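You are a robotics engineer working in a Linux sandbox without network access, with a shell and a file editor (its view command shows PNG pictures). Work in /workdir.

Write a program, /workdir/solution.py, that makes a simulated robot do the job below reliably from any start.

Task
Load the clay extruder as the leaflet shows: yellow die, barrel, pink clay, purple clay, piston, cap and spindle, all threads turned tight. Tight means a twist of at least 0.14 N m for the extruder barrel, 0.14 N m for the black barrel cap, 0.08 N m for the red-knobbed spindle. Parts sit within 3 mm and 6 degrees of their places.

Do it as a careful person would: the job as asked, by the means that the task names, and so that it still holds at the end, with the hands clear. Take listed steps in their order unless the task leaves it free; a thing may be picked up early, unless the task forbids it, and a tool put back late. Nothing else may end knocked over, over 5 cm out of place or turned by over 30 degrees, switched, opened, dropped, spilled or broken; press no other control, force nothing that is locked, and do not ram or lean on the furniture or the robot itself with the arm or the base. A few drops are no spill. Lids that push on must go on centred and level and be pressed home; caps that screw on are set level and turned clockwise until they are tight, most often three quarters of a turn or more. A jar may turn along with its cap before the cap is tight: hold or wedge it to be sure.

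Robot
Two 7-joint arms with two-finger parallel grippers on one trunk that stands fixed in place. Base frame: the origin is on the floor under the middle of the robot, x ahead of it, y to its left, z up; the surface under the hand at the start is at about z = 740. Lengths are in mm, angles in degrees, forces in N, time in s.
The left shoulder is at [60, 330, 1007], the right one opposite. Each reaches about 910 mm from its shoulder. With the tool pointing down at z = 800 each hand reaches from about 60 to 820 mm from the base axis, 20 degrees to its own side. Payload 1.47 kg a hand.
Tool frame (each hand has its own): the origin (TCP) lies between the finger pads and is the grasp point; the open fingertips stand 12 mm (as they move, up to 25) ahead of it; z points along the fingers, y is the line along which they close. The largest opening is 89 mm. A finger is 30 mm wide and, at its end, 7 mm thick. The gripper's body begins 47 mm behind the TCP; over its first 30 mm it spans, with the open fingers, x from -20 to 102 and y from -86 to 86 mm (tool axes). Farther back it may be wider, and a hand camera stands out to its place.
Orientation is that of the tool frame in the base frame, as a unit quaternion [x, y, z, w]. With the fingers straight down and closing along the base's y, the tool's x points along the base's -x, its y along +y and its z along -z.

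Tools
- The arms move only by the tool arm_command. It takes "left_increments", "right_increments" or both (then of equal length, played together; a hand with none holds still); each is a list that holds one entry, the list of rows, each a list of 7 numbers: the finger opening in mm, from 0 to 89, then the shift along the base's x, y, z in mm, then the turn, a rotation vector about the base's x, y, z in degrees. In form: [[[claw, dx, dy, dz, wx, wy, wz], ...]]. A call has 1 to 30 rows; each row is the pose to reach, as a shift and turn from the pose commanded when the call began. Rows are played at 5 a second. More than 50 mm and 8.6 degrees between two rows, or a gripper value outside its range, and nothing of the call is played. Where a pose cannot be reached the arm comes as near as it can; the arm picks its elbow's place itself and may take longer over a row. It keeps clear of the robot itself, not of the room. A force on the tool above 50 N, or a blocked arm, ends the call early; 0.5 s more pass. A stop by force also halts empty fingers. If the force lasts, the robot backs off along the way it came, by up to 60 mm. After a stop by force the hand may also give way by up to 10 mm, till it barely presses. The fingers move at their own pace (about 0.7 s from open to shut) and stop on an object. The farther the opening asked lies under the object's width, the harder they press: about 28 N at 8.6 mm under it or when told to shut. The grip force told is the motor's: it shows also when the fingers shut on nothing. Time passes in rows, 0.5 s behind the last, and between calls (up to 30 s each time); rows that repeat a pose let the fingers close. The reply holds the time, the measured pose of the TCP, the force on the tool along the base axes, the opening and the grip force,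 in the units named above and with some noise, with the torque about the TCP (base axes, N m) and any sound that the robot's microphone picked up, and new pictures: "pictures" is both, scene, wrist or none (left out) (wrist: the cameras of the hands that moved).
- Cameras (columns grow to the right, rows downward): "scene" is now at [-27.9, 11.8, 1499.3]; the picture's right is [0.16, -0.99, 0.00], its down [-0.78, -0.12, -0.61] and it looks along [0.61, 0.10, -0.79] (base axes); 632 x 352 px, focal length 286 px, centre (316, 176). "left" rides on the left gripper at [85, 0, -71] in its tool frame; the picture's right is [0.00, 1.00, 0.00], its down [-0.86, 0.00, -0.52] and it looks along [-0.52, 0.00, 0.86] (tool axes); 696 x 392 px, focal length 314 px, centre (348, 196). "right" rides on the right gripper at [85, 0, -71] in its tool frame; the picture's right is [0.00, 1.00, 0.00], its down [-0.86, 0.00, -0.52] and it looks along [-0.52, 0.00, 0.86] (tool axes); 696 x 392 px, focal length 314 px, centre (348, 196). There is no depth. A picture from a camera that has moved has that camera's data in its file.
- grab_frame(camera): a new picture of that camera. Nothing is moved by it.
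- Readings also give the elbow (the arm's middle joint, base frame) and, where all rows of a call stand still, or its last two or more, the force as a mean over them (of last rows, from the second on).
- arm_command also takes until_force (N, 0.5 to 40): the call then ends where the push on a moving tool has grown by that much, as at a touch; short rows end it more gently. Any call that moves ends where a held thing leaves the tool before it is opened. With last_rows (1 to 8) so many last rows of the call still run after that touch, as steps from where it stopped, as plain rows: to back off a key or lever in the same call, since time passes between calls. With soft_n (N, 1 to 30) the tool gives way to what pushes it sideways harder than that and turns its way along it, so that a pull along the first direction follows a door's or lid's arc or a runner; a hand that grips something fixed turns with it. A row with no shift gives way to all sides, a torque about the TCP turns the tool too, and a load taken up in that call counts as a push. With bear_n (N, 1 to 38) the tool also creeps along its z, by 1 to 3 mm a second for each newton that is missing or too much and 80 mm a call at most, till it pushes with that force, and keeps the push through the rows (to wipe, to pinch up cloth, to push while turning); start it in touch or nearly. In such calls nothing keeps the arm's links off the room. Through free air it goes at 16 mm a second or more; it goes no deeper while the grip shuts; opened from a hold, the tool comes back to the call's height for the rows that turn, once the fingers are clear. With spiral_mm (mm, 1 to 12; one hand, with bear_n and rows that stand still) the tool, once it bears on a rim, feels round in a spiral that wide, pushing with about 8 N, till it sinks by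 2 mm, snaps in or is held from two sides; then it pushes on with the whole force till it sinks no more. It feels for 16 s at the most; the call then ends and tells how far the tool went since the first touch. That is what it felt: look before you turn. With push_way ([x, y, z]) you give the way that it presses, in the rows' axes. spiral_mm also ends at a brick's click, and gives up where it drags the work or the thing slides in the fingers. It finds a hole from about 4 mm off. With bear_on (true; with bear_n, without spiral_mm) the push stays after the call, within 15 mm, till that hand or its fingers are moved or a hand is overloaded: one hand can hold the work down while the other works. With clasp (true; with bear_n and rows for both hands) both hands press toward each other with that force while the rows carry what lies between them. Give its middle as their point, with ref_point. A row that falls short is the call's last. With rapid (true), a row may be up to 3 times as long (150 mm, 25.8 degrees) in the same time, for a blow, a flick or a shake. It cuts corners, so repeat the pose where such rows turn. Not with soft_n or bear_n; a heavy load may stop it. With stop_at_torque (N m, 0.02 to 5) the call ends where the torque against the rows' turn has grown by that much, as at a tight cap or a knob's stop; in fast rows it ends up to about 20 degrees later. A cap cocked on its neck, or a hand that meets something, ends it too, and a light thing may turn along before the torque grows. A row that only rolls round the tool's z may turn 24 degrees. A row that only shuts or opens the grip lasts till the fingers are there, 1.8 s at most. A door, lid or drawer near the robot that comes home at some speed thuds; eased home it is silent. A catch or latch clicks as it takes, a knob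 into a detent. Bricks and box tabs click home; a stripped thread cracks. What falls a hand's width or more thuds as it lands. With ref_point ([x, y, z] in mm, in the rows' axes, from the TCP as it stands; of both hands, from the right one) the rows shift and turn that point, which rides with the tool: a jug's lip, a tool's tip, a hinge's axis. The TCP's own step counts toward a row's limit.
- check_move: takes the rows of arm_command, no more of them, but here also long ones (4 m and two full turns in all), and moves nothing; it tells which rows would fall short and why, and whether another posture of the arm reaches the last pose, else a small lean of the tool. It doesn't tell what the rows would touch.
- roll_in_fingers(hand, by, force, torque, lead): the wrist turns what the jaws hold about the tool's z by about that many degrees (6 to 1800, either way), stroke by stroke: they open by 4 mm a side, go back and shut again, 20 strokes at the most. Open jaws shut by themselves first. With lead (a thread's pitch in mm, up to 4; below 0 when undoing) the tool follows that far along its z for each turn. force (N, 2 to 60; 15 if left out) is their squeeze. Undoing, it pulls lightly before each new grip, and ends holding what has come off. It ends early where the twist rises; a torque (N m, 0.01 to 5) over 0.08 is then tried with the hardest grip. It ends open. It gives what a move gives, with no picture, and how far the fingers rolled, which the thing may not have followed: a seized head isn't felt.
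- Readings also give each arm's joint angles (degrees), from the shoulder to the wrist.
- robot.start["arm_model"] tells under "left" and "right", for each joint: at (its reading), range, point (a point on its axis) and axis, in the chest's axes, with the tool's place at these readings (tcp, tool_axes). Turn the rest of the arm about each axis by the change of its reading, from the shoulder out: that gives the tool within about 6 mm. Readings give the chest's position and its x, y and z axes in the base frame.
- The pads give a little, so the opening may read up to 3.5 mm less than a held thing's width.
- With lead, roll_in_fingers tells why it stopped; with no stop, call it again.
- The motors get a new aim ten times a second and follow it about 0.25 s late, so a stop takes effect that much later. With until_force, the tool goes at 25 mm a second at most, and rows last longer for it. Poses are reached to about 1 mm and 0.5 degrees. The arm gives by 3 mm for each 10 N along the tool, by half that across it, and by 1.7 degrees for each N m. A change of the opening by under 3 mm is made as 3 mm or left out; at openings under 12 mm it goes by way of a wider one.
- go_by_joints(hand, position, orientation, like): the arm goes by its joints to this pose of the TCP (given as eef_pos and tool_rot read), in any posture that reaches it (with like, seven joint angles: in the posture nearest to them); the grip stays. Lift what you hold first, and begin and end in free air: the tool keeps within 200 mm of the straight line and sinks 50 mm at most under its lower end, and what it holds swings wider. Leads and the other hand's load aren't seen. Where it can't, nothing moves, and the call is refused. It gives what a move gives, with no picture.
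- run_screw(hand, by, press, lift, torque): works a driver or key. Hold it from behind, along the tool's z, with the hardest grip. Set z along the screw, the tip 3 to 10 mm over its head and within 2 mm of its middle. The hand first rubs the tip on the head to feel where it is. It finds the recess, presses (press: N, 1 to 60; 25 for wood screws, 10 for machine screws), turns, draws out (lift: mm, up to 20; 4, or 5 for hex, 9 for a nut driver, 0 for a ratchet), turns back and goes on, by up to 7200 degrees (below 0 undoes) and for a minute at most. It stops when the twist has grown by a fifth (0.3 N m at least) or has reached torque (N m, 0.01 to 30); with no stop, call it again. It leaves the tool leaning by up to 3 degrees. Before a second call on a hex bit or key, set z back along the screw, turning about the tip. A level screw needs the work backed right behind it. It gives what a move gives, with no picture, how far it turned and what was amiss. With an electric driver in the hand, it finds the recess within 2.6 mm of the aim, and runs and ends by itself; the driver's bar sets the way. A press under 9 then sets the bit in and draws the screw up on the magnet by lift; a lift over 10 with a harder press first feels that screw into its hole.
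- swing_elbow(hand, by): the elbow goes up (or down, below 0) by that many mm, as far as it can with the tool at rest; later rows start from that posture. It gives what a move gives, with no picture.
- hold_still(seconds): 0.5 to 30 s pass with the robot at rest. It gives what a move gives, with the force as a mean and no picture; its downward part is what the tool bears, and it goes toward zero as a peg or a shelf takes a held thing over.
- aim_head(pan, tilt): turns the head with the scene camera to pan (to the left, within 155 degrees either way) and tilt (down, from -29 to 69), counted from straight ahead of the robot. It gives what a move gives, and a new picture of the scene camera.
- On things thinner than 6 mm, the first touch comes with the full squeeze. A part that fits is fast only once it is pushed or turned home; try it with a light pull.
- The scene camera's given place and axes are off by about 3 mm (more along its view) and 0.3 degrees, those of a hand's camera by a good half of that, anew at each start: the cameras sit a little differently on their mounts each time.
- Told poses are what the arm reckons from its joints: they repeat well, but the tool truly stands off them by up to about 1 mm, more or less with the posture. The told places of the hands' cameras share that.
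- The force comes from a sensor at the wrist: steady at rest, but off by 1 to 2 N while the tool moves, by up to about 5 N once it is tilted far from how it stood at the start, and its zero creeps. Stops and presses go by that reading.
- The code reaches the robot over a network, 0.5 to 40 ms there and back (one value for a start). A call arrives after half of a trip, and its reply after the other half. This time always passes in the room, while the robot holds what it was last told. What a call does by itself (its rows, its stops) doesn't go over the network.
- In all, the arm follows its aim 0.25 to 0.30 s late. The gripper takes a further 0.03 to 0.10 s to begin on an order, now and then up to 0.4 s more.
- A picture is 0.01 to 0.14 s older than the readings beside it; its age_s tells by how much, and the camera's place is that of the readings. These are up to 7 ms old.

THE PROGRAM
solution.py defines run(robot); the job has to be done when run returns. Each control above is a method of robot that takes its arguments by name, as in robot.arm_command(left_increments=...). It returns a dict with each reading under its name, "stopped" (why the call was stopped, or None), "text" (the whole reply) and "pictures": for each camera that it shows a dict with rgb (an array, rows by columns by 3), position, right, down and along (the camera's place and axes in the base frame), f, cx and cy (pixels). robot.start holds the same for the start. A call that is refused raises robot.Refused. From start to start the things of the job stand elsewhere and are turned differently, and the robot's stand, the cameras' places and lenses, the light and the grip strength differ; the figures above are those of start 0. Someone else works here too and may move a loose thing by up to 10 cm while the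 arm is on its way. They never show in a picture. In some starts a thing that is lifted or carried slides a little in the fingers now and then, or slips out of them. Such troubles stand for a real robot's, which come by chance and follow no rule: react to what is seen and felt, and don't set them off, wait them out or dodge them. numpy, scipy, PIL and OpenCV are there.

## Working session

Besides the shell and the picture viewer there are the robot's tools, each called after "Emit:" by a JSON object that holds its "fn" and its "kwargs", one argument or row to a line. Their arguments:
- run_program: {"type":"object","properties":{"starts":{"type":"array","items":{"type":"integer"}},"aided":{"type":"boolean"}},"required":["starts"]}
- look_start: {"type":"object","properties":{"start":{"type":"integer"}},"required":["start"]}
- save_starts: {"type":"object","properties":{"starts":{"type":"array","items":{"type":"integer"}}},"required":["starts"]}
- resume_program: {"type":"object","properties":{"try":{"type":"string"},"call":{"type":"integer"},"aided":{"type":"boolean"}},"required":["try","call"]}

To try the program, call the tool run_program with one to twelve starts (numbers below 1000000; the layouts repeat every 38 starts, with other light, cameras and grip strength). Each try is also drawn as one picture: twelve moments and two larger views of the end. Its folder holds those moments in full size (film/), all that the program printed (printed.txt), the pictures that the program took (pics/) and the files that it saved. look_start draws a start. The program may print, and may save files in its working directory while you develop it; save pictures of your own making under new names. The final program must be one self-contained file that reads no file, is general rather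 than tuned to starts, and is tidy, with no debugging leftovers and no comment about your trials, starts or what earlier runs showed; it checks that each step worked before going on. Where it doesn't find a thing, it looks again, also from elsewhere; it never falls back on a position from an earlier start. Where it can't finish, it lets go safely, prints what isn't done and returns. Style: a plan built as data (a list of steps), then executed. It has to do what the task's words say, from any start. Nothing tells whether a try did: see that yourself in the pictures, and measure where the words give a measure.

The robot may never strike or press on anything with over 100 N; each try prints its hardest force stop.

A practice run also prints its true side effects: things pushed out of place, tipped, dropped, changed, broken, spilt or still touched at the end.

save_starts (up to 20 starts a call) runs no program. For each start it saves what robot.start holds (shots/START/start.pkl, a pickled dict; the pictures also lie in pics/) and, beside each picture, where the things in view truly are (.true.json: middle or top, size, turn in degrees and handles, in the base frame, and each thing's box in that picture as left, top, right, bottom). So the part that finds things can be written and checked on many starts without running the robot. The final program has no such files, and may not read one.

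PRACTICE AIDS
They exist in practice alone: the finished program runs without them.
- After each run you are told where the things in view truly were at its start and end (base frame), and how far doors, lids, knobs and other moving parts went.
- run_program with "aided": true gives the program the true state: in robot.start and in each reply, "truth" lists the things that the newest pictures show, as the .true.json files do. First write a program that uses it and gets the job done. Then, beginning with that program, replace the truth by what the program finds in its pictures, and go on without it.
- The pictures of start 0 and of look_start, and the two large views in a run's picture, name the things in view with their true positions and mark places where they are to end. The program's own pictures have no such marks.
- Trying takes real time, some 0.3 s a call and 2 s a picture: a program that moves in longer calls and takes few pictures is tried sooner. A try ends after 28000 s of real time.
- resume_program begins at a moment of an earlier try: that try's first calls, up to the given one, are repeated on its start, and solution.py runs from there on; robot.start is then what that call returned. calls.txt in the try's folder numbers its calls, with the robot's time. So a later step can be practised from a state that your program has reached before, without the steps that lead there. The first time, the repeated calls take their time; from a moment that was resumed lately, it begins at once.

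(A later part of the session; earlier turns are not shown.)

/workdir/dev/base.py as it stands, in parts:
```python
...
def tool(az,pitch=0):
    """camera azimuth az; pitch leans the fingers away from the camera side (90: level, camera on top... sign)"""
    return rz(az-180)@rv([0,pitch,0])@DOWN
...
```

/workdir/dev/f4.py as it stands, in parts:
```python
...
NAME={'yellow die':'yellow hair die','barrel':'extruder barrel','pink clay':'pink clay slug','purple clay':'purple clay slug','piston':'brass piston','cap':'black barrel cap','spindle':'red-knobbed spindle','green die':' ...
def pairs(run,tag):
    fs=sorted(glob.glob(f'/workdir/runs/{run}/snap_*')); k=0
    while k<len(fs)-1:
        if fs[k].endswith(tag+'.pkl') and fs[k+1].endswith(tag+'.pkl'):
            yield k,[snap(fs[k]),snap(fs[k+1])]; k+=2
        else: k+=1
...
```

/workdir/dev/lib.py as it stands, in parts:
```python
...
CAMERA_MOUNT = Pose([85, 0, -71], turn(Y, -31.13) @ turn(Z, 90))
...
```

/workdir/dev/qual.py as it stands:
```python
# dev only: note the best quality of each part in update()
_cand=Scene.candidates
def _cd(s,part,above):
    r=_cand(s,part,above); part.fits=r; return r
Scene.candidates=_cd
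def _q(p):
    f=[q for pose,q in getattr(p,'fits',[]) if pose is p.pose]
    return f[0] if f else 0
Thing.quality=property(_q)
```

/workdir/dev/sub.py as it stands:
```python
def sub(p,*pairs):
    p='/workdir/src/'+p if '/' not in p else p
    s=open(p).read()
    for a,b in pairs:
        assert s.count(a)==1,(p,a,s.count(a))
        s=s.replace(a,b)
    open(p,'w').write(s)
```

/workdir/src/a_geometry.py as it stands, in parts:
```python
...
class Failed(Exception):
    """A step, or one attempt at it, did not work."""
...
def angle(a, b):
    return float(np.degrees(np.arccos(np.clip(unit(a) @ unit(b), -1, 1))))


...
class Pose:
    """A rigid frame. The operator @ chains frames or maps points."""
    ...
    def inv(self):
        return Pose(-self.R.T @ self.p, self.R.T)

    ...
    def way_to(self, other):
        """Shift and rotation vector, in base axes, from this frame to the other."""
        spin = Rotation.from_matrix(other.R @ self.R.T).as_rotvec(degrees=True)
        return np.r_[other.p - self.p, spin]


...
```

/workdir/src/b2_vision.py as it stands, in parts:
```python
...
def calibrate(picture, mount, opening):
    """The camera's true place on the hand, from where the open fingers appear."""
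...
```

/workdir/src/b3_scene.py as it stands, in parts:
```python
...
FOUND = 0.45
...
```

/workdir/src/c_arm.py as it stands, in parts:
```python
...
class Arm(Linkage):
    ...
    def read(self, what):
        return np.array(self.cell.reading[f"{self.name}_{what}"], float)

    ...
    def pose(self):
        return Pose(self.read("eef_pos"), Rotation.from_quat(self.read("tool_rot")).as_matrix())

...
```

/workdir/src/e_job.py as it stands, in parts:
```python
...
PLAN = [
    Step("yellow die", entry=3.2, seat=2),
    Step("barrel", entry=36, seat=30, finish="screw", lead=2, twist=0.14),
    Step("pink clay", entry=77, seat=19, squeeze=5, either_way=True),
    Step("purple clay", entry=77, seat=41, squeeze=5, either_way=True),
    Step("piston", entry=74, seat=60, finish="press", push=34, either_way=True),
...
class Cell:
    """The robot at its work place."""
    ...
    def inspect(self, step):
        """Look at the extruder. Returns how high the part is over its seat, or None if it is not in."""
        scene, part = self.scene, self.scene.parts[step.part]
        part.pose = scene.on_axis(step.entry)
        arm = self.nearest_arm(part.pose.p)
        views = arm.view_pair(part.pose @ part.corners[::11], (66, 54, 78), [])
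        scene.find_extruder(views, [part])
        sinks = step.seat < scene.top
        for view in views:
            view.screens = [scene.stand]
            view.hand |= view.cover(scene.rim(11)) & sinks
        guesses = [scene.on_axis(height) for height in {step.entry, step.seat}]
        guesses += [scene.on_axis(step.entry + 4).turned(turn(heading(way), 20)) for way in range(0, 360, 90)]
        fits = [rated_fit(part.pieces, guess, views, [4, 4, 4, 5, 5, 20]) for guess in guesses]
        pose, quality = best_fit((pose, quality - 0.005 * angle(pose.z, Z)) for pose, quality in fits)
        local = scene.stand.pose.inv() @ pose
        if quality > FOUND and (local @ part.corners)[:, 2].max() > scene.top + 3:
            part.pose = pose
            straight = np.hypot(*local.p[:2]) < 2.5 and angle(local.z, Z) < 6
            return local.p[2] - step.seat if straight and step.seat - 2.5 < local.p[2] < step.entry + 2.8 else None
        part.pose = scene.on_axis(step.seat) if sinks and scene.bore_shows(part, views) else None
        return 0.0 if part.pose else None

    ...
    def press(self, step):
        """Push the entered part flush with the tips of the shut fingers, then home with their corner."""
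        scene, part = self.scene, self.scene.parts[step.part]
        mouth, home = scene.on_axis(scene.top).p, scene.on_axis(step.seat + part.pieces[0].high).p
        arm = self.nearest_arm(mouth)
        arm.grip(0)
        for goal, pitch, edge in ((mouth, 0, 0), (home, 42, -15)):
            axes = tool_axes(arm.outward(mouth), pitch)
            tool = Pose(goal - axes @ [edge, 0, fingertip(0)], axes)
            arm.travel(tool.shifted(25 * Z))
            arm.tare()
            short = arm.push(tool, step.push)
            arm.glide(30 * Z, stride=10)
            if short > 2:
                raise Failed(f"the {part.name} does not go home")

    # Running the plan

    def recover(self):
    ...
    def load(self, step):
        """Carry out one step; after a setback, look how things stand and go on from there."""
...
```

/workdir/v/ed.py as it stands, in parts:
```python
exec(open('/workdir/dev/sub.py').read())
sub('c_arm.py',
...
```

```bash
cd /workdir && cat > dev/f5.py <<'E'
# offline test of inspect: python dev/f5.py run...
exec(open('/workdir/dev/f4.py').read().split("if __name__")[0])
class FA:
    def view_pair(s,*a): return s.vs
_bf=best_fit
def best_fit(fits):
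    fits=list(fits); r=_bf(fits)
    if sys._getframe(1).f_code.co_name in('inspect',): LF[:]=fits
    return r
LF=[]
if __name__=='__main__':
  for run in sys.argv[1:]:
    for k,vs in pairs(run,'inspect'):
        S=vs[0].S; T=vs[1].T; step=[s for s in PLAN if s.part in S.parts][0]
        c=Cell.__new__(Cell); c.scene=S; a=FA(); a.vs=vs; c.nearest_arm=lambda p:a
        try: r=c.inspect(step)
        except Failed as e: r=str(e)
        t=T[NAME[step.part]]; p=S.parts[step.part].pose
        b=_bf(LF); loc=S.stand.pose.inv()@b[0]
        print(run[4:],k,step.part,'r',r if r is None or isinstance(r,str) else round(r,1),'true h %.0f t%d'%(t['centre'][2]-817-step.seat,t['tilt']),'| off%.1f t%.1f h%.1f'%(np.hypot(*loc.p[:2]),angle(loc.z,Z),loc.p[2]-step.seat),' '.join('%.2f'%q for _,q in LF),flush=True)
E
(python dev/f5.py 033_start1{19,21,23,24,25,28} 032_start{76,80,81,83} > v/o1.txt 2>&1 &) ; python dev/f5.py 033_start1{29,31,34,38,39,47} 032_start{86,94,95,102} > v/o2.txt 2>&1; sleep 15; cat v/o1.txt v/o2.txt | grep -v "clay r 0.0" | sort -k3,3 -s | cut -c1-130
```

```text
start119 21 barrel r 6.3 true h 6 t0 | off0.2 t0.3 h6.3 0.62 0.62 0.39 0.36 0.34 0.24
start119 23 barrel r 0.9 true h 0 t0 | off0.1 t0.2 h0.9 0.63 0.63 0.32 0.18 0.33 0.28
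start121 36 barrel r 6.6 true h 6 t0 | off0.3 t0.1 h6.6 0.66 0.67 0.42 0.32 0.39 0.44
start121 38 barrel r 0.6 true h 0 t0 | off0.3 t0.1 h0.6 0.67 0.67 0.24 0.18 0.33 0.28
start123 21 barrel r 6.4 true h 6 t0 | off0.3 t0.1 h6.4 0.64 0.64 0.28 0.35 0.35 0.40
start123 23 barrel r 0.2 true h 0 t0 | off0.4 t0.2 h0.2 0.60 0.60 0.25 0.18 0.29 0.30
start124 18 barrel r 6.9 true h 6 t0 | off0.6 t0.4 h6.9 0.57 0.43 0.31 0.36 0.18 0.44
start124 20 barrel r None true h 0 t0 | off1.3 t0.5 h0.9 0.41 0.41 0.21 0.23 0.25 0.28
start124 22 barrel r 0.4 true h 0 t0 | off1.0 t0.4 h0.4 0.49 0.49 0.15 0.33 0.21 0.21
start124 24 barrel r 1.0 true h 0 t0 | off1.4 t0.6 h1.0 0.45 0.46 0.16 0.25 0.22 0.20
start125 18 barrel r 6.3 true h 6 t0 | off1.3 t0.1 h6.3 0.64 0.63 0.36 0.49 0.33 0.20
start125 20 barrel r 0.3 true h 0 t0 | off1.3 t0.1 h0.3 0.66 0.67 0.21 0.36 0.31 0.24
start128 16 barrel r 7.6 true h 6 t0 | off1.5 t0.5 h7.6 0.66 0.66 0.23 0.42 0.51 0.38
start128 18 barrel r 1.1 true h 0 t0 | off0.9 t0.3 h1.1 0.69 0.69 0.21 0.19 0.34 0.17
start76 32 barrel r 6.7 true h 6 t0 | off0.0 t0.1 h6.7 0.61 0.60 0.35 0.32 0.35 0.37
start76 34 barrel r 0.8 true h 0 t0 | off0.1 t0.2 h0.8 0.59 0.59 0.33 0.20 0.27 0.28
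start80 16 barrel r 7.1 true h 6 t0 | off0.9 t0.5 h7.1 0.47 0.48 0.29 0.32 0.44 0.29
start80 18 barrel r 1.8 true h 0 t0 | off0.9 t0.6 h1.8 0.54 0.54 0.20 0.20 0.26 0.16
start81 19 barrel r 8.1 true h 6 t0 | off1.4 t0.3 h8.1 0.62 0.45 0.29 0.30 0.30 0.32
start81 21 barrel r 2.0 true h 0 t0 | off0.7 t0.3 h2.0 0.60 0.60 0.28 0.20 0.27 0.29
start83 59 barrel r 7.0 true h 6 t0 | off0.5 t0.2 h7.0 0.53 0.53 0.17 0.29 0.33 0.27
start83 61 barrel r 1.2 true h 0 t0 | off0.5 t0.2 h1.2 0.51 0.51 0.18 0.23 0.25 0.20
start129 16 barrel r 7.0 true h 6 t0 | off0.5 t0.1 h7.0 0.59 0.60 0.32 0.29 0.22 0.37
start129 18 barrel r 0.3 true h 0 t0 | off0.2 t0.1 h0.3 0.57 0.57 0.21 0.13 0.22 0.25
start131 19 barrel r 7.3 true h 6 t0 | off0.6 t0.2 h7.3 0.59 0.59 0.33 0.31 0.32 0.36
start131 21 barrel r 1.2 true h 0 t0 | off0.5 t0.4 h1.2 0.56 0.55 0.26 0.11 0.22 0.27
start134 16 barrel r 7.2 true h 6 t0 | off1.0 t0.2 h7.2 0.63 0.63 0.37 0.24 0.22 0.36
start134 18 barrel r 1.4 true h 0 t0 | off0.8 t0.5 h1.4 0.57 0.57 0.25 0.14 0.28 0.22
start138 27 barrel r 5.4 true h 6 t0 | off1.7 t1.3 h5.4 0.44 0.47 0.29 0.24 0.29 0.24
start138 29 barrel r None true h 0 t0 | off1.2 t0.9 h0.2 0.41 0.44 0.23 0.15 0.26 0.26
start138 31 barrel r 0.0 true h 0 t0 | off1.4 t0.7 h0.0 0.41 0.49 0.25 0.15 0.23 0.27
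start138 33 barrel r None true h 0 t0 | off0.7 t1.8 h1.0 0.36 0.39 0.24 0.15 0.26 0.25
start138 35 barrel r None true h 0 t0 | off1.4 t1.0 h0.1 0.37 0.40 0.24 0.18 0.23 0.25
start138 101 barrel r -0.2 true h 0 t0 | off1.8 t1.0 h-0.2 0.40 0.46 0.23 0.14 0.24 0.25
start138 103 barrel r None true h 0 t0 | off1.3 t0.8 h0.5 0.42 0.45 0.21 0.15 0.25 0.26
start138 105 barrel r None true h 0 t0 | off1.2 t1.4 h3.4 0.42 0.40 0.23 0.16 0.24 0.27
start138 149 barrel r None true h 0 t0 | off1.7 t0.8 h0.4 0.37 0.43 0.19 0.13 0.25 0.29
start138 171 barrel r None true h 0 t0 | off3.0 t1.4 h2.7 0.35 0.28 0.28 0.22 0.15 0.16
start138 193 barrel r None true h 0 t0 | off1.0 t1.7 h0.6 0.38 0.38 0.21 0.15 0.23 0.27
start138 261 barrel r None true h 0 t0 | off3.5 t1.0 h-0.7 0.37 0.46 0.11 0.16 0.12 0.14
start138 264 barrel r None true h 0 t0 | off4.6 t1.5 h2.7 0.36 0.32 0.20 0.20 0.15 0.11
start138 332 barrel r None true h 0 t0 | off1.2 t1.8 h0.1 0.33 0.38 0.22 0.15 0.27 0.25
start138 376 barrel r None true h 0 t0 | off3.1 t1.1 h3.3 0.32 0.31 0.05 0.24 0.08 0.10
start139 16 barrel r 7.1 true h 6 t0 | off0.3 t0.2 h7.1 0.65 0.65 0.36 0.29 0.37 0.40
start139 18 barrel r -0.9 true h 0 t0 | off0.4 t0.2 h-0.9 0.55 0.55 0.19 0.13 0.22 0.29
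start147 16 barrel r 7.4 true h 6 t0 | off0.8 t0.3 h7.4 0.62 0.50 0.39 0.37 0.38 0.45
start147 18 barrel r 2.1 true h 0 t0 | off1.7 t0.5 h2.1 0.60 0.60 0.28 0.21 0.25 0.32
start94 30 barrel r 6.8 true h 6 t0 | off0.9 t0.1 h6.8 0.70 0.70 0.40 0.39 0.38 0.33
start94 32 barrel r 1.5 true h 0 t0 | off1.1 t0.6 h1.5 0.70 0.70 0.20 0.37 0.35 0.11
start95 16 barrel r 7.0 true h 6 t0 | off0.3 t0.2 h7.0 0.66 0.47 0.30 0.35 0.40 0.31
start95 18 barrel r 1.3 true h 0 t0 | off0.2 t0.2 h1.3 0.68 0.68 0.30 0.22 0.39 0.32
start102 26 barrel r 6.0 true h 6 t0 | off0.6 t0.1 h6.0 0.64 0.46 0.30 0.24 0.23 0.40
start102 28 barrel r 0.3 true h 0 t0 | off0.4 t0.4 h0.3 0.65 0.64 0.23 0.19 0.19 0.32
start119 51 cap r 6.6 true h 6 t0 | off0.4 t0.1 h6.6 0.94 0.94 0.92 0.93 0.92 0.94
start119 53 cap r 0.4 true h 0 t0 | off0.2 t0.4 h0.4 0.96 0.96 0.95 0.95 0.95 0.95
start123 54 cap r 6.6 true h 6 t0 | off0.5 t0.8 h6.6 0.95 0.95 0.94 0.94 0.94 0.95
start123 56 cap r 0.2 true h 0 t0 | off0.4 t0.7 h0.2 0.96 0.96 0.96 0.95 0.95 0.95
start124 54 cap r 7.0 true h 6 t0 | off0.4 t4.0 h7.0 0.69 0.70 0.67 0.68 0.67 0.69
start124 56 cap r 1.5 true h 0 t0 | off1.4 t1.9 h1.5 0.89 0.89 0.86 0.87 0.87 0.88
start125 48 cap r 5.8 true h 6 t0 | off0.2 t0.7 h5.8 0.93 0.93 0.92 0.92 0.93 0.93
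start125 50 cap r -0.9 true h 0 t0 | off0.1 t0.8 h-0.9 0.96 0.96 0.96 0.95 0.96 0.96
start128 51 cap r 6.9 true h 6 t0 | off1.3 t0.3 h6.9 0.92 0.92 0.91 0.90 0.92 0.91
start128 53 cap r 0.8 true h 0 t0 | off1.3 t0.7 h0.8 0.94 0.94 0.93 0.92 0.94 0.93
start76 62 cap r 6.0 true h 6 t0 | off0.2 t1.1 h6.0 0.94 0.94 0.93 0.92 0.93 0.93
start76 64 cap r -0.0 true h 0 t0 | off0.2 t1.1 h-0.0 0.95 0.95 0.94 0.94 0.94 0.95
start80 53 cap r 6.5 true h 6 t0 | off0.7 t1.9 h6.5 0.85 0.85 0.85 0.84 0.82 0.82
start80 55 cap r 0.5 true h 0 t0 | off0.8 t2.0 h0.5 0.89 0.89 0.89 0.87 0.87 0.88
start129 46 cap r 6.3 true h 6 t0 | off0.6 t1.2 h6.3 0.91 0.91 0.90 0.90 0.90 0.91
start129 48 cap r -0.0 true h 0 t0 | off0.4 t1.8 h-0.0 0.90 0.90 0.90 0.89 0.89 0.90
start131 49 cap r 6.5 true h 6 t0 | off1.0 t1.6 h6.5 0.92 0.92 0.92 0.91 0.91 0.91
start131 51 cap r 0.5 true h 0 t0 | off1.1 t1.0 h0.5 0.93 0.93 0.92 0.91 0.92 0.91
start134 46 cap r 6.2 true h 6 t0 | off0.7 t0.7 h6.2 0.91 0.91 0.90 0.90 0.90 0.91
start134 48 cap r 0.4 true h 0 t0 | off0.7 t1.4 h0.4 0.91 0.91 0.91 0.90 0.91 0.91
start139 46 cap r 6.2 true h 6 t0 | off1.0 t0.9 h6.2 0.84 0.84 0.82 0.83 0.84 0.82
start139 48 cap r 0.4 true h 0 t0 | off1.2 t0.5 h0.4 0.82 0.82 0.80 0.80 0.82 0.79
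start147 56 cap r 6.5 true h 6 t0 | off0.6 t1.0 h6.5 0.88 0.88 0.88 0.87 0.88 0.87
start147 58 cap r 0.5 true h 0 t0 | off0.6 t0.7 h0.5 0.92 0.92 0.92 0.91 0.92 0.92
start94 60 cap r 6.3 true h 6 t0 | off0.8 t0.7 h6.3 0.92 0.92 0.92 0.91 0.92 0.92
start94 62 cap r 0.7 true h 0 t0 | off1.2 t1.9 h0.7 0.90 0.90 0.89 0.89 0.89 0.90
start95 46 cap r 6.6 true h 6 t0 | off0.5 t0.8 h6.6 0.94 0.94 0.94 0.94 0.93 0.93
start95 48 cap r 0.1 true h 0 t0 | off0.2 t1.3 h0.1 0.93 0.93 0.92 0.92 0.93 0.93
start102 61 cap r 5.8 true h 6 t0 | off0.3 t0.2 h5.8 0.95 0.95 0.94 0.94 0.94 0.95
start102 63 cap r -0.1 true h 0 t0 | off0.6 t0.8 h-0.1 0.93 0.93 0.91 0.92 0.93 0.91
start81 31 pink clay r None true h 56 t27 | off1.2 t23.9 h57.4 -0.00 0.67 0.47 0.81 0.84 0.58
start119 44 piston r 12.9 true h 13 t0 | off0.1 t1.5 h12.9 0.96 -0.00 0.78 0.59 0.66 0.76
start123 47 piston r 14.6 true h 14 t0 | off0.5 t2.4 h14.6 0.93 -0.00 0.73 0.63 0.71 0.78
start124 47 piston r 14.2 true h 13 t1 | off1.8 t2.6 h14.2 0.88 -0.00 0.60 0.58 0.79 0.76
start125 41 piston r 12.4 true h 14 t1 | off0.1 t1.2 h12.4 0.98 -0.00 0.71 0.68 0.68 0.82
start128 44 piston r 13.2 true h 13 t1 | off0.7 t2.7 h13.2 0.85 -0.00 0.75 0.69 0.55 0.64
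start76 55 piston r 12.0 true h 12 t0 | off0.6 t1.5 h12.0 0.83 -0.00 0.51 0.52 0.69 0.77
start80 44 piston r 15.2 true h 15 t1 | off0.7 t1.9 h15.2 0.97 -0.00 0.65 0.79 0.83 0.79
start80 46 piston r 10.5 true h 10 t8 | off0.5 t3.2 h10.5 0.53 -0.00 0.42 0.45 0.40 0.32
start129 39 piston r 12.5 true h 13 t0 | off0.5 t1.4 h12.5 0.84 -0.00 0.61 0.59 0.63 0.70
start131 42 piston r 13.9 true h 14 t1 | off0.7 t1.2 h13.9 0.98 -0.00 0.74 0.70 0.71 0.82
start134 39 piston r 13.9 true h 14 t0 | off0.5 t1.1 h13.9 0.97 -0.00 0.68 0.70 0.79 0.77
start139 39 piston r 14.2 true h 15 t1 | off0.5 t3.4 h14.2 0.87 -0.00 0.63 0.71 0.75 0.63
start147 49 piston r 13.4 true h 13 t180 | off0.3 t3.1 h13.4 0.93 -0.00 0.69 0.50 0.72 0.75
start94 53 piston r 13.1 true h 13 t0 | off0.3 t1.0 h13.1 0.88 -0.00 0.66 0.66 0.64 0.72
start95 39 piston r 14.1 true h 14 t1 | off0.8 t2.1 h14.1 0.97 -0.00 0.75 0.70 0.77 0.81
start102 54 piston r 11.8 true h 12 t0 | off0.4 t1.1 h11.8 0.77 -0.00 0.57 0.52 0.51 0.63
start119 60 spindle r 9.6 true h 10 t0 | off0.8 t1.9 h9.6 0.76 0.76 0.49 0.39 0.27 0.39
start119 62 spindle r -0.2 true h 0 t0 | off0.9 t1.7 h-0.2 0.87 0.87 0.59 0.19 0.21 0.54
start123 69 spindle r 9.4 true h 10 t0 | off1.0 t1.9 h9.4 0.85 0.84 0.52 0.25 0.49 0.58
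start123 71 spindle r -0.7 true h 0 t0 | off0.9 t1.8 h-0.7 0.76 0.76 0.25 0.23 0.18 0.65
start124 65 spindle r 10.4 true h 10 t0 | off0.5 t1.9 h10.4 0.58 0.56 0.36 0.34 0.36 0.48
start124 67 spindle r -0.6 true h 0 t0 | off0.8 t2.2 h-0.6 0.74 0.75 0.18 0.28 0.20 0.55
start125 57 spindle r 8.2 true h 10 t0 | off1.4 t2.1 h8.2 0.83 0.83 0.57 0.31 0.51 0.63
start125 59 spindle r -1.9 true h 0 t0 | off0.9 t1.4 h-1.9 0.85 0.85 0.22 0.17 0.17 0.66
start128 60 spindle r 10.0 true h 10 t0 | off0.6 t1.9 h10.0 0.78 0.78 0.41 0.32 0.44 0.65
start128 62 spindle r -0.3 true h 0 t0 | off1.0 t2.6 h-0.3 0.82 0.82 0.25 0.23 0.42 0.69
start76 71 spindle r 9.4 true h 10 t0 | off0.7 t1.7 h9.4 0.82 0.83 0.33 0.36 0.49 0.52
start76 73 spindle r -0.8 true h 0 t0 | off0.9 t2.0 h-0.8 0.87 0.87 0.22 0.17 0.46 0.55
start80 66 spindle r 9.8 true h 10 t0 | off0.8 t1.4 h9.8 0.79 0.79 0.51 0.28 0.61 0.64
start80 68 spindle r -0.2 true h 0 t0 | off1.1 t3.1 h-0.2 0.79 0.79 0.25 0.29 0.34 0.52
start129 55 spindle r 9.7 true h 10 t0 | off0.5 t0.8 h9.7 0.81 0.81 0.50 0.60 0.81 0.76
start129 57 spindle r -0.4 true h 0 t0 | off0.3 t1.0 h-0.4 0.54 0.79 0.23 0.20 0.23 0.48
start131 74 spindle r 10.2 true h 10 t0 | off1.4 t2.1 h10.2 0.78 0.77 0.49 0.28 0.41 0.53
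start131 76 spindle r 0.4 true h 0 t0 | off1.5 t2.1 h0.4 0.79 0.80 0.28 0.19 0.16 0.52
start134 55 spindle r 9.7 true h 10 t0 | off0.6 t1.2 h9.7 0.79 0.79 0.35 0.45 0.40 0.47
start134 57 spindle r -0.9 true h 0 t0 | off1.1 t2.4 h-0.9 0.84 0.85 0.20 0.07 0.57 0.31
start139 61 spindle r 9.4 true h 10 t0 | off1.0 t1.5 h9.4 0.77 0.77 0.50 0.41 0.48 0.39
start139 63 spindle r -0.5 true h 0 t0 | off0.8 t1.3 h-0.5 0.80 0.80 0.19 0.22 0.56 0.45
start147 65 spindle r 10.0 true h 10 t0 | off0.7 t1.7 h10.0 0.80 0.40 0.32 0.26 0.53 0.41
start147 67 spindle r -0.2 true h 0 t0 | off0.9 t2.5 h-0.2 0.78 0.78 0.34 0.28 0.23 0.61
start94 69 spindle r 9.9 true h 10 t0 | off1.0 t1.9 h9.9 0.76 0.76 0.36 0.62 0.52 0.39
start94 71 spindle r -1.3 true h 0 t0 | off1.5 t2.9 h-1.3 0.44 0.47 0.18 0.26 0.32 0.41
start95 55 spindle r 9.5 true h 10 t0 | off1.2 t2.2 h9.5 0.88 0.89 0.42 0.58 0.34 0.46
start95 57 spindle r -0.6 true h 0 t0 | off1.2 t2.3 h-0.6 0.90 0.90 0.27 0.27 0.53 0.54
start102 70 spindle r 8.6 true h 10 t0 | off1.2 t2.0 h8.6 0.87 0.87 0.42 0.40 0.53 0.73
start102 72 spindle r -1.0 true h 0 t0 | off0.8 t1.5 h-1.0 0.43 0.82 0.24 0.24 0.33 0.40
start119 14 yellow die r 0.8 true h 0 t0 | off0.4 t2.2 h0.8 0.93 0.93 0.85 0.84 0.85 0.80
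start121 29 yellow die r 0.6 true h 0 t0 | off0.5 t0.4 h0.6 0.96 0.96 0.84 0.90 0.86 0.91
start123 14 yellow die r 0.9 true h 0 t0 | off0.6 t3.0 h0.9 0.90 0.91 0.80 0.81 0.73 0.70
start124 9 yellow die r None true h 0 t0 | off0.4 t6.8 h0.4 0.72 0.71 0.59 0.53 0.62 0.58
start124 11 yellow die r 1.8 true h 0 t0 | off0.5 t1.2 h1.8 0.96 0.96 0.89 0.88 0.87 0.88
start125 9 yellow die r -0.2 true h 0 t0 | off0.6 t3.6 h-0.2 0.90 0.90 0.81 0.83 0.77 0.67
start128 9 yellow die r 0.9 true h 0 t0 | off0.2 t1.9 h0.9 0.92 0.91 0.85 0.81 0.84 0.83
start76 9 yellow die r 0.4 true h 0 t0 | off0.5 t0.8 h0.4 0.96 0.96 0.84 0.89 0.81 0.88
start80 9 yellow die r 0.9 true h 0 t0 | off0.8 t5.0 h0.9 0.88 0.88 0.72 0.76 0.81 0.74
start81 9 yellow die r 1.6 true h 0 t0 | off0.7 t0.9 h1.6 0.94 0.94 0.87 0.90 0.87 0.86
start83 9 yellow die r None true h -65 t0 | off1.6 t0.6 h-3.6 0.41 0.41 0.30 0.31 0.17 0.32
start83 11 yellow die r None true h -65 t0 | off1.5 t0.9 h-3.0 0.40 0.37 0.34 0.33 0.20 0.29
start83 45 yellow die r None true h -65 t0 | off0.9 t19.4 h-1.7 0.50 0.48 0.52 0.43 0.42 0.46
start83 50 yellow die r None true h -65 t0 | off0.9 t1.6 h-4.5 0.40 0.44 0.39 0.40 0.27 0.36
start83 52 yellow die r -2.0 true h -65 t0 | off1.3 t2.5 h-2.0 0.73 0.73 0.60 0.52 0.57 0.45
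start129 9 yellow die r 0.9 true h 0 t0 | off0.4 t0.7 h0.9 0.96 0.96 0.88 0.88 0.86 0.85
start131 9 yellow die r 1.2 true h 0 t0 | off0.3 t0.5 h1.2 0.96 0.97 0.88 0.90 0.89 0.89
start134 9 yellow die r 1.1 true h 0 t0 | off0.1 t1.8 h1.1 0.94 0.92 0.88 0.85 0.81 0.83
start138 18 yellow die r None true h 0 t0 | off1.7 t7.4 h1.6 0.59 0.58 0.55 0.48 0.57 0.47
start138 20 yellow die r 0.7 true h 0 t0 | off2.4 t4.8 h0.7 0.61 0.59 0.41 0.48 0.53 0.52
start139 9 yellow die r 2.1 true h 0 t0 | off0.4 t3.1 h2.1 0.88 0.89 0.84 0.82 0.71 0.79
start147 9 yellow die r 1.0 true h 0 t0 | off0.3 t1.6 h1.0 0.95 0.95 0.91 0.89 0.88 0.84
start94 9 yellow die r None true h 2 t29 | off2.0 t26.4 h2.9 0.73 0.73 0.60 0.63 0.66 0.84
start94 11 yellow die r None true h 2 t29 | off1.7 t27.1 h2.9 0.68 0.67 0.75 0.57 0.56 0.79
start94 16 yellow die r None true h 2 t13 | off1.9 t10.9 h1.9 0.90 0.90 0.89 0.84 0.50 0.89
start94 18 yellow die r None true h 2 t13 | off1.9 t10.3 h2.0 0.92 0.92 0.90 0.83 0.52 0.91
start94 23 yellow die r 0.8 true h 0 t0 | off0.3 t0.4 h0.8 0.96 0.96 0.87 0.88 0.83 0.87
start95 9 yellow die r 0.9 true h 0 t0 | off0.4 t0.7 h0.9 0.96 0.95 0.87 0.90 0.90 0.89
start102 19 yellow die r 0.7 true h 0 t0 | off0.7 t0.2 h0.7 0.97 0.96 0.91 0.87 0.92 0.88
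```

```bash
cd /workdir && ls runs/033_start124/pics | head -8; cat runs/033_start124/pics/000_left.json | head -c 700; ls dev; 
```

```text
000_left.json
000_left.png
000_right.json
000_right.png
000_scene.json
000_scene.png
010_left.json
010_left.png
{"position": [360.1, 130.2, 1110.4], "right": [-0.0055, 1.0, -0.001], "down": [0.8572, 0.0051, 0.5148], "along": [0.5148, 0.0019, -0.8572], "f": 314.2, "cx": 348.0, "cy": 196.0, "age_s": 0.026}base.py
cam1.py
cam2.py
cam3.py
col.py
crops.py
dbg.py
dims.py
e1.py
e10.py
e11.py
e12.py
e13.py
e14.py
e15.py
e16.py
e17.py
e2.py
e3.py
e4.py
e5.py
e6.py
e7.py
e8.py
e9.py
f1.py
f2.py
f3.py
f4.py
f5.py
k1.py
kin.py
lib.py
p1.py
qual.py
s1.py
s2.py
s3.py
s4.py
s5.py
s6.py
s7.py
sheet.py
show.py
sub.py
t.py
t1.py
x0.py
```

```bash
cd /workdir && cat >> dev/lib.py <<'E'

@functools.cache
def new_mounts(run):
    """the mounts as the present calibration gives them"""
    out={}
    for h in('left','right'):
        ss=[]
        for f in sorted(glob.glob(f'/workdir/runs/{run}/snap_00*')):
            s=pickle.load(open(f,'rb'))
            if s['hand']==h and len(ss)<2: ss.append(s)
        rgb=np.max([np.array(Image.open(f'/workdir/runs/{run}/pics/000_{h}.png').convert('RGB'))]+[s['pic']['rgb'] for s in ss],0)
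        p=ss[0]['pic']; told=Pose(*ss[0]['pose']).inv()@Pose(p['position'],Rotation.from_matrix(np.c_[p['right'],p['down'],p['along']]).as_matrix())
        out[h]=calibrate({**p,'rgb':rgb},told,ss[1]['width']); out[h+'old']=Pose(*ss[1]['mount'])
    return out
_snap=snap
def snap(f):
    v=_snap(f); v.camera=v.tool@new_mounts(f.split('/')[-2])[v.s['hand']]; return v
E
cat > dev/t1.py <<'E'
exec(open('/workdir/dev/lib.py').read())
for r in sorted(glob.glob('runs/03[23]_*')):
    m=new_mounts(r[5:])
    print(r[5:],*[f"{h} {m[h].p} {Pose().way_to(CAMERA_MOUNT.inv()@m[h])[3:]} d{np.linalg.norm(m[h].p-m[h+'old'].p):.2f}" for h in('left','right')])
E
python dev/t1.py; python dev/f5.py 033_start1{24,38} | cut -c1-130 | head -32
```

```text
032_start102 left [ 85.4    0.   -71.79] [-0.11  0.04  0.  ] d0.17 right [ 85.1    0.24 -67.1 ] [-0.16 -0.05  0.16] d0.43
032_start76 left [ 84.33  -0.38 -70.68] [ 0.01  0.12 -0.09] d0.09 right [ 84.31  -2.26 -68.5 ] [ 0.08 -0.01  0.01] d0.29
032_start80 left [ 85.4   -0.71 -71.49] [-0.03 -0.07 -0.16] d0.28 right [ 83.47  -0.52 -70.27] [0.03 0.05 0.01] d0.07
032_start81 left [ 82.73  -0.12 -71.39] [-0.04  0.04 -0.  ] d0.13 right [ 85.5    0.67 -71.75] [ 0.1  -0.01  0.04] d0.10
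032_start83 left [ 83.95  -0.06 -71.6 ] [ 0.16 -0.04 -0.01] d0.35 right [ 83.13   1.42 -69.4 ] [ 0.07 -0.13  0.02] d0.26
032_start86 left [ 84.54   0.93 -71.61] [ 0.22 -0.14 -0.02] d0.63 right [ 86.55   1.03 -71.59] [ 0.07 -0.09  0.06] d0.37
032_start94 left [ 86.3   -1.24 -72.65] [ 0.08  0.09 -0.03] d0.13 right [ 85.98   0.   -71.76] [-0.08  0.01 -0.11] d0.17
032_start95 left [ 84.78   0.89 -67.01] [0.05 0.   0.02] d0.27 right [ 86.34  -0.89 -72.86] [ 0.02 -0.08 -0.03] d0.28
033_start119 left [ 85.46   1.1  -75.8 ] [ 0.19 -0.05 -0.14] d0.40 right [ 85.4   -1.26 -71.82] [ 0.04 -0.11 -0.11] d0.27
033_start121 left [ 83.64  -0.55 -71.2 ] [0.04 0.02 0.07] d0.14 right [ 85.94  -1.7  -70.4 ] [-0.   -0.05 -0.09] d0.14
033_start123 left [ 83.36  -0.16 -71.55] [-0.08  0.14  0.03] d0.06 right [ 85.01   0.46 -67.26] [-0.08  0.02  0.18] d0.37
033_start124 left [ 83.67   0.42 -70.54] [ 0.05 -0.08  0.04] d0.23 right [ 88.92  -1.54 -75.83] [ 0.04 -0.1  -0.04] d0.20
033_start125 left [ 86.44  -0.79 -72.36] [0.09 0.07 0.02] d0.20 right [ 85.87   0.24 -72.18] [-0.02 -0.01  0.13] d0.10
033_start128 left [ 85.42  -1.58 -74.03] [0.11 0.19 0.17] d0.52 right [ 83.35   0.5  -68.89] [-0.08  0.12 -0.08] d0.49
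033_start129 left [ 84.22  -1.1  -71.35] [ 0.14 -0.02 -0.24] d0.30 right [ 85.02   0.04 -68.87] [ 0.27  0.   -0.  ] d0.27
033_start131 left [ 82.6   -0.04 -68.24] [ 0.13 -0.05  0.1 ] d0.14 right [ 85.75   1.01 -73.6 ] [ 0.05  0.01 -0.02] d0.20
033_start134 left [ 84.66   0.44 -73.99] [ 0.13  0.18 -0.02] d0.46 right [ 85.07  -0.28 -70.09] [-0.01  0.05  0.05] d0.24
033_start138 left [ 84.01   1.11 -72.04] [-0.04  0.01  0.17] d1.97 right [ 86.01  -0.04 -73.37] [ 0.   -0.11  0.04] d0.25
033_start139 left [ 84.89   0.4  -70.99] [ 0.04 -0.03  0.02] d0.15 right [ 84.28  -0.68 -72.38] [ 0.02 -0.13 -0.06] d0.05
033_start147 left [ 85.38  -0.39 -73.56] [ 0.05 -0.03 -0.13] d0.32 right [ 86.95  -0.28 -71.08] [ 0.09 -0.06  0.05] d0.28
start124 9 yellow die r None true h 0 t0 | off0.3 t6.2 h0.4 0.76 0.75 0.58 0.56 0.67 0.58
start124 11 yellow die r 1.8 true h 0 t0 | off0.5 t2.1 h1.8 0.93 0.91 0.86 0.88 0.83 0.86
start124 18 barrel r 6.8 true h 6 t0 | off0.4 t0.3 h6.8 0.58 0.42 0.30 0.36 0.18 0.44
start124 20 barrel r None true h 0 t0 | off1.0 t0.4 h0.7 0.42 0.42 0.21 0.23 0.29 0.28
start124 22 barrel r 0.3 true h 0 t0 | off0.8 t0.3 h0.3 0.51 0.51 0.13 0.32 0.23 0.20
start124 24 barrel r 0.9 true h 0 t0 | off1.2 t0.5 h0.9 0.47 0.47 0.15 0.26 0.23 0.20
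start124 31 pink clay r 0.0 true h 0 t0 | off4.1 t0.5 h49.6 -0.00 0.11 0.01 0.02 0.05 0.02
start124 40 purple clay r 0.0 true h 0 t0 | off5.2 t3.0 h29.6 -0.00 0.06 -0.04 -0.06 0.03 0.03
start124 47 piston r 14.2 true h 13 t1 | off1.7 t3.2 h14.2 0.87 -0.00 0.62 0.53 0.78 0.77
start124 54 cap r 7.0 true h 6 t0 | off0.4 t3.8 h7.0 0.73 0.73 0.71 0.72 0.71 0.73
start124 56 cap r 1.5 true h 0 t0 | off1.3 t1.5 h1.5 0.91 0.91 0.89 0.90 0.90 0.91
start124 65 spindle r 10.0 true h 10 t0 | off0.6 t1.8 h10.0 0.60 0.60 0.38 0.33 0.36 0.49
start124 67 spindle r -0.6 true h 0 t0 | off0.8 t2.1 h-0.6 0.77 0.77 0.18 0.29 0.18 0.54
start138 18 yellow die r 1.2 true h 0 t0 | off0.7 t3.5 h1.2 0.90 0.91 0.85 0.82 0.80 0.79
start138 20 yellow die r 0.8 true h 0 t0 | off0.6 t0.9 h0.8 0.94 0.94 0.86 0.90 0.85 0.90
start138 27 barrel r 7.4 true h 6 t0 | off0.7 t0.2 h7.4 0.61 0.60 0.35 0.30 0.33 0.38
start138 29 barrel r 1.3 true h 0 t0 | off0.5 t0.2 h1.3 0.59 0.59 0.24 0.14 0.28 0.26
start138 31 barrel r 1.4 true h 0 t0 | off0.6 t0.2 h1.4 0.57 0.57 0.30 0.18 0.28 0.27
start138 33 barrel r 1.5 true h 0 t0 | off0.6 t0.2 h1.5 0.53 0.53 0.27 0.12 0.28 0.26
start138 35 barrel r 1.2 true h 0 t0 | off0.5 t0.2 h1.2 0.54 0.54 0.24 0.15 0.27 0.28
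start138 101 barrel r 1.2 true h 0 t0 | off0.6 t0.2 h1.2 0.57 0.57 0.29 0.16 0.27 0.29
start138 103 barrel r 1.2 true h 0 t0 | off0.6 t0.2 h1.2 0.55 0.55 0.28 0.16 0.25 0.29
start138 105 barrel r 1.3 true h 0 t0 | off0.7 t0.2 h1.3 0.57 0.56 0.27 0.13 0.29 0.27
start138 149 barrel r 1.2 true h 0 t0 | off0.2 t0.4 h1.2 0.55 0.55 0.25 0.13 0.24 0.28
start138 171 barrel r 0.9 true h 0 t0 | off0.6 t0.1 h0.9 0.46 0.46 0.46 0.19 0.09 0.17
start138 193 barrel r 1.4 true h 0 t0 | off0.5 t0.3 h1.4 0.51 0.51 0.20 0.12 0.28 0.24
start138 261 barrel r 1.1 true h 0 t0 | off0.6 t0.2 h1.1 0.50 0.50 0.11 0.32 0.12 0.50
start138 264 barrel r 1.1 true h 0 t0 | off0.9 t0.5 h1.1 0.47 0.46 0.46 0.17 0.16 0.19
start138 332 barrel r 1.3 true h 0 t0 | off0.5 t0.3 h1.3 0.56 0.55 0.24 0.13 0.27 0.25
start138 376 barrel r None true h 0 t0 | off1.6 t0.1 h1.4 0.45 0.45 0.07 0.31 0.09 0.20
```

```bash
cd /workdir && python - <<'E'
exec(open('dev/sub.py').read())
sub('e_job.py',
('''        if quality > FOUND and (local @ part.corners)[:, 2].max() > scene.top + 3:
            part.pose = pose
            straight = np.hypot(*local.p[:2]) < 2.5 and angle(local.z, Z) < 6
            return local.p[2] - step.seat if straight and step.seat - 2.5 < local.p[2] < step.entry + 2.8 else None
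''','''        seated = (np.hypot(*local.p[:2]) < 2.5 and angle(local.z, Z) < 7
                  and step.seat - 2.5 < local.p[2] < step.entry + 2.8)
        if quality + 0.12 * seated > FOUND and (local @ part.corners)[:, 2].max() > scene.top + 3:
            part.pose = pose
            return local.p[2] - step.seat if seated else None
'''),
('''            if short > 2:
                raise Failed(f"the {part.name} does not go home")
''','''            if short > 2:
                raise Failed(f"the {part.name} does not go home")
        if self.inspect(step) != 0 and part.pose:
            raise Failed(f"the {part.name} still sticks out")
'''))
E
./mkd
python -c "print([s%38 for s in (153,154,155,158,160,164,165,168,173,174,175,179)])"
```

```text
1649 solution.py
[1, 2, 3, 6, 8, 12, 13, 16, 21, 22, 23, 27]
```

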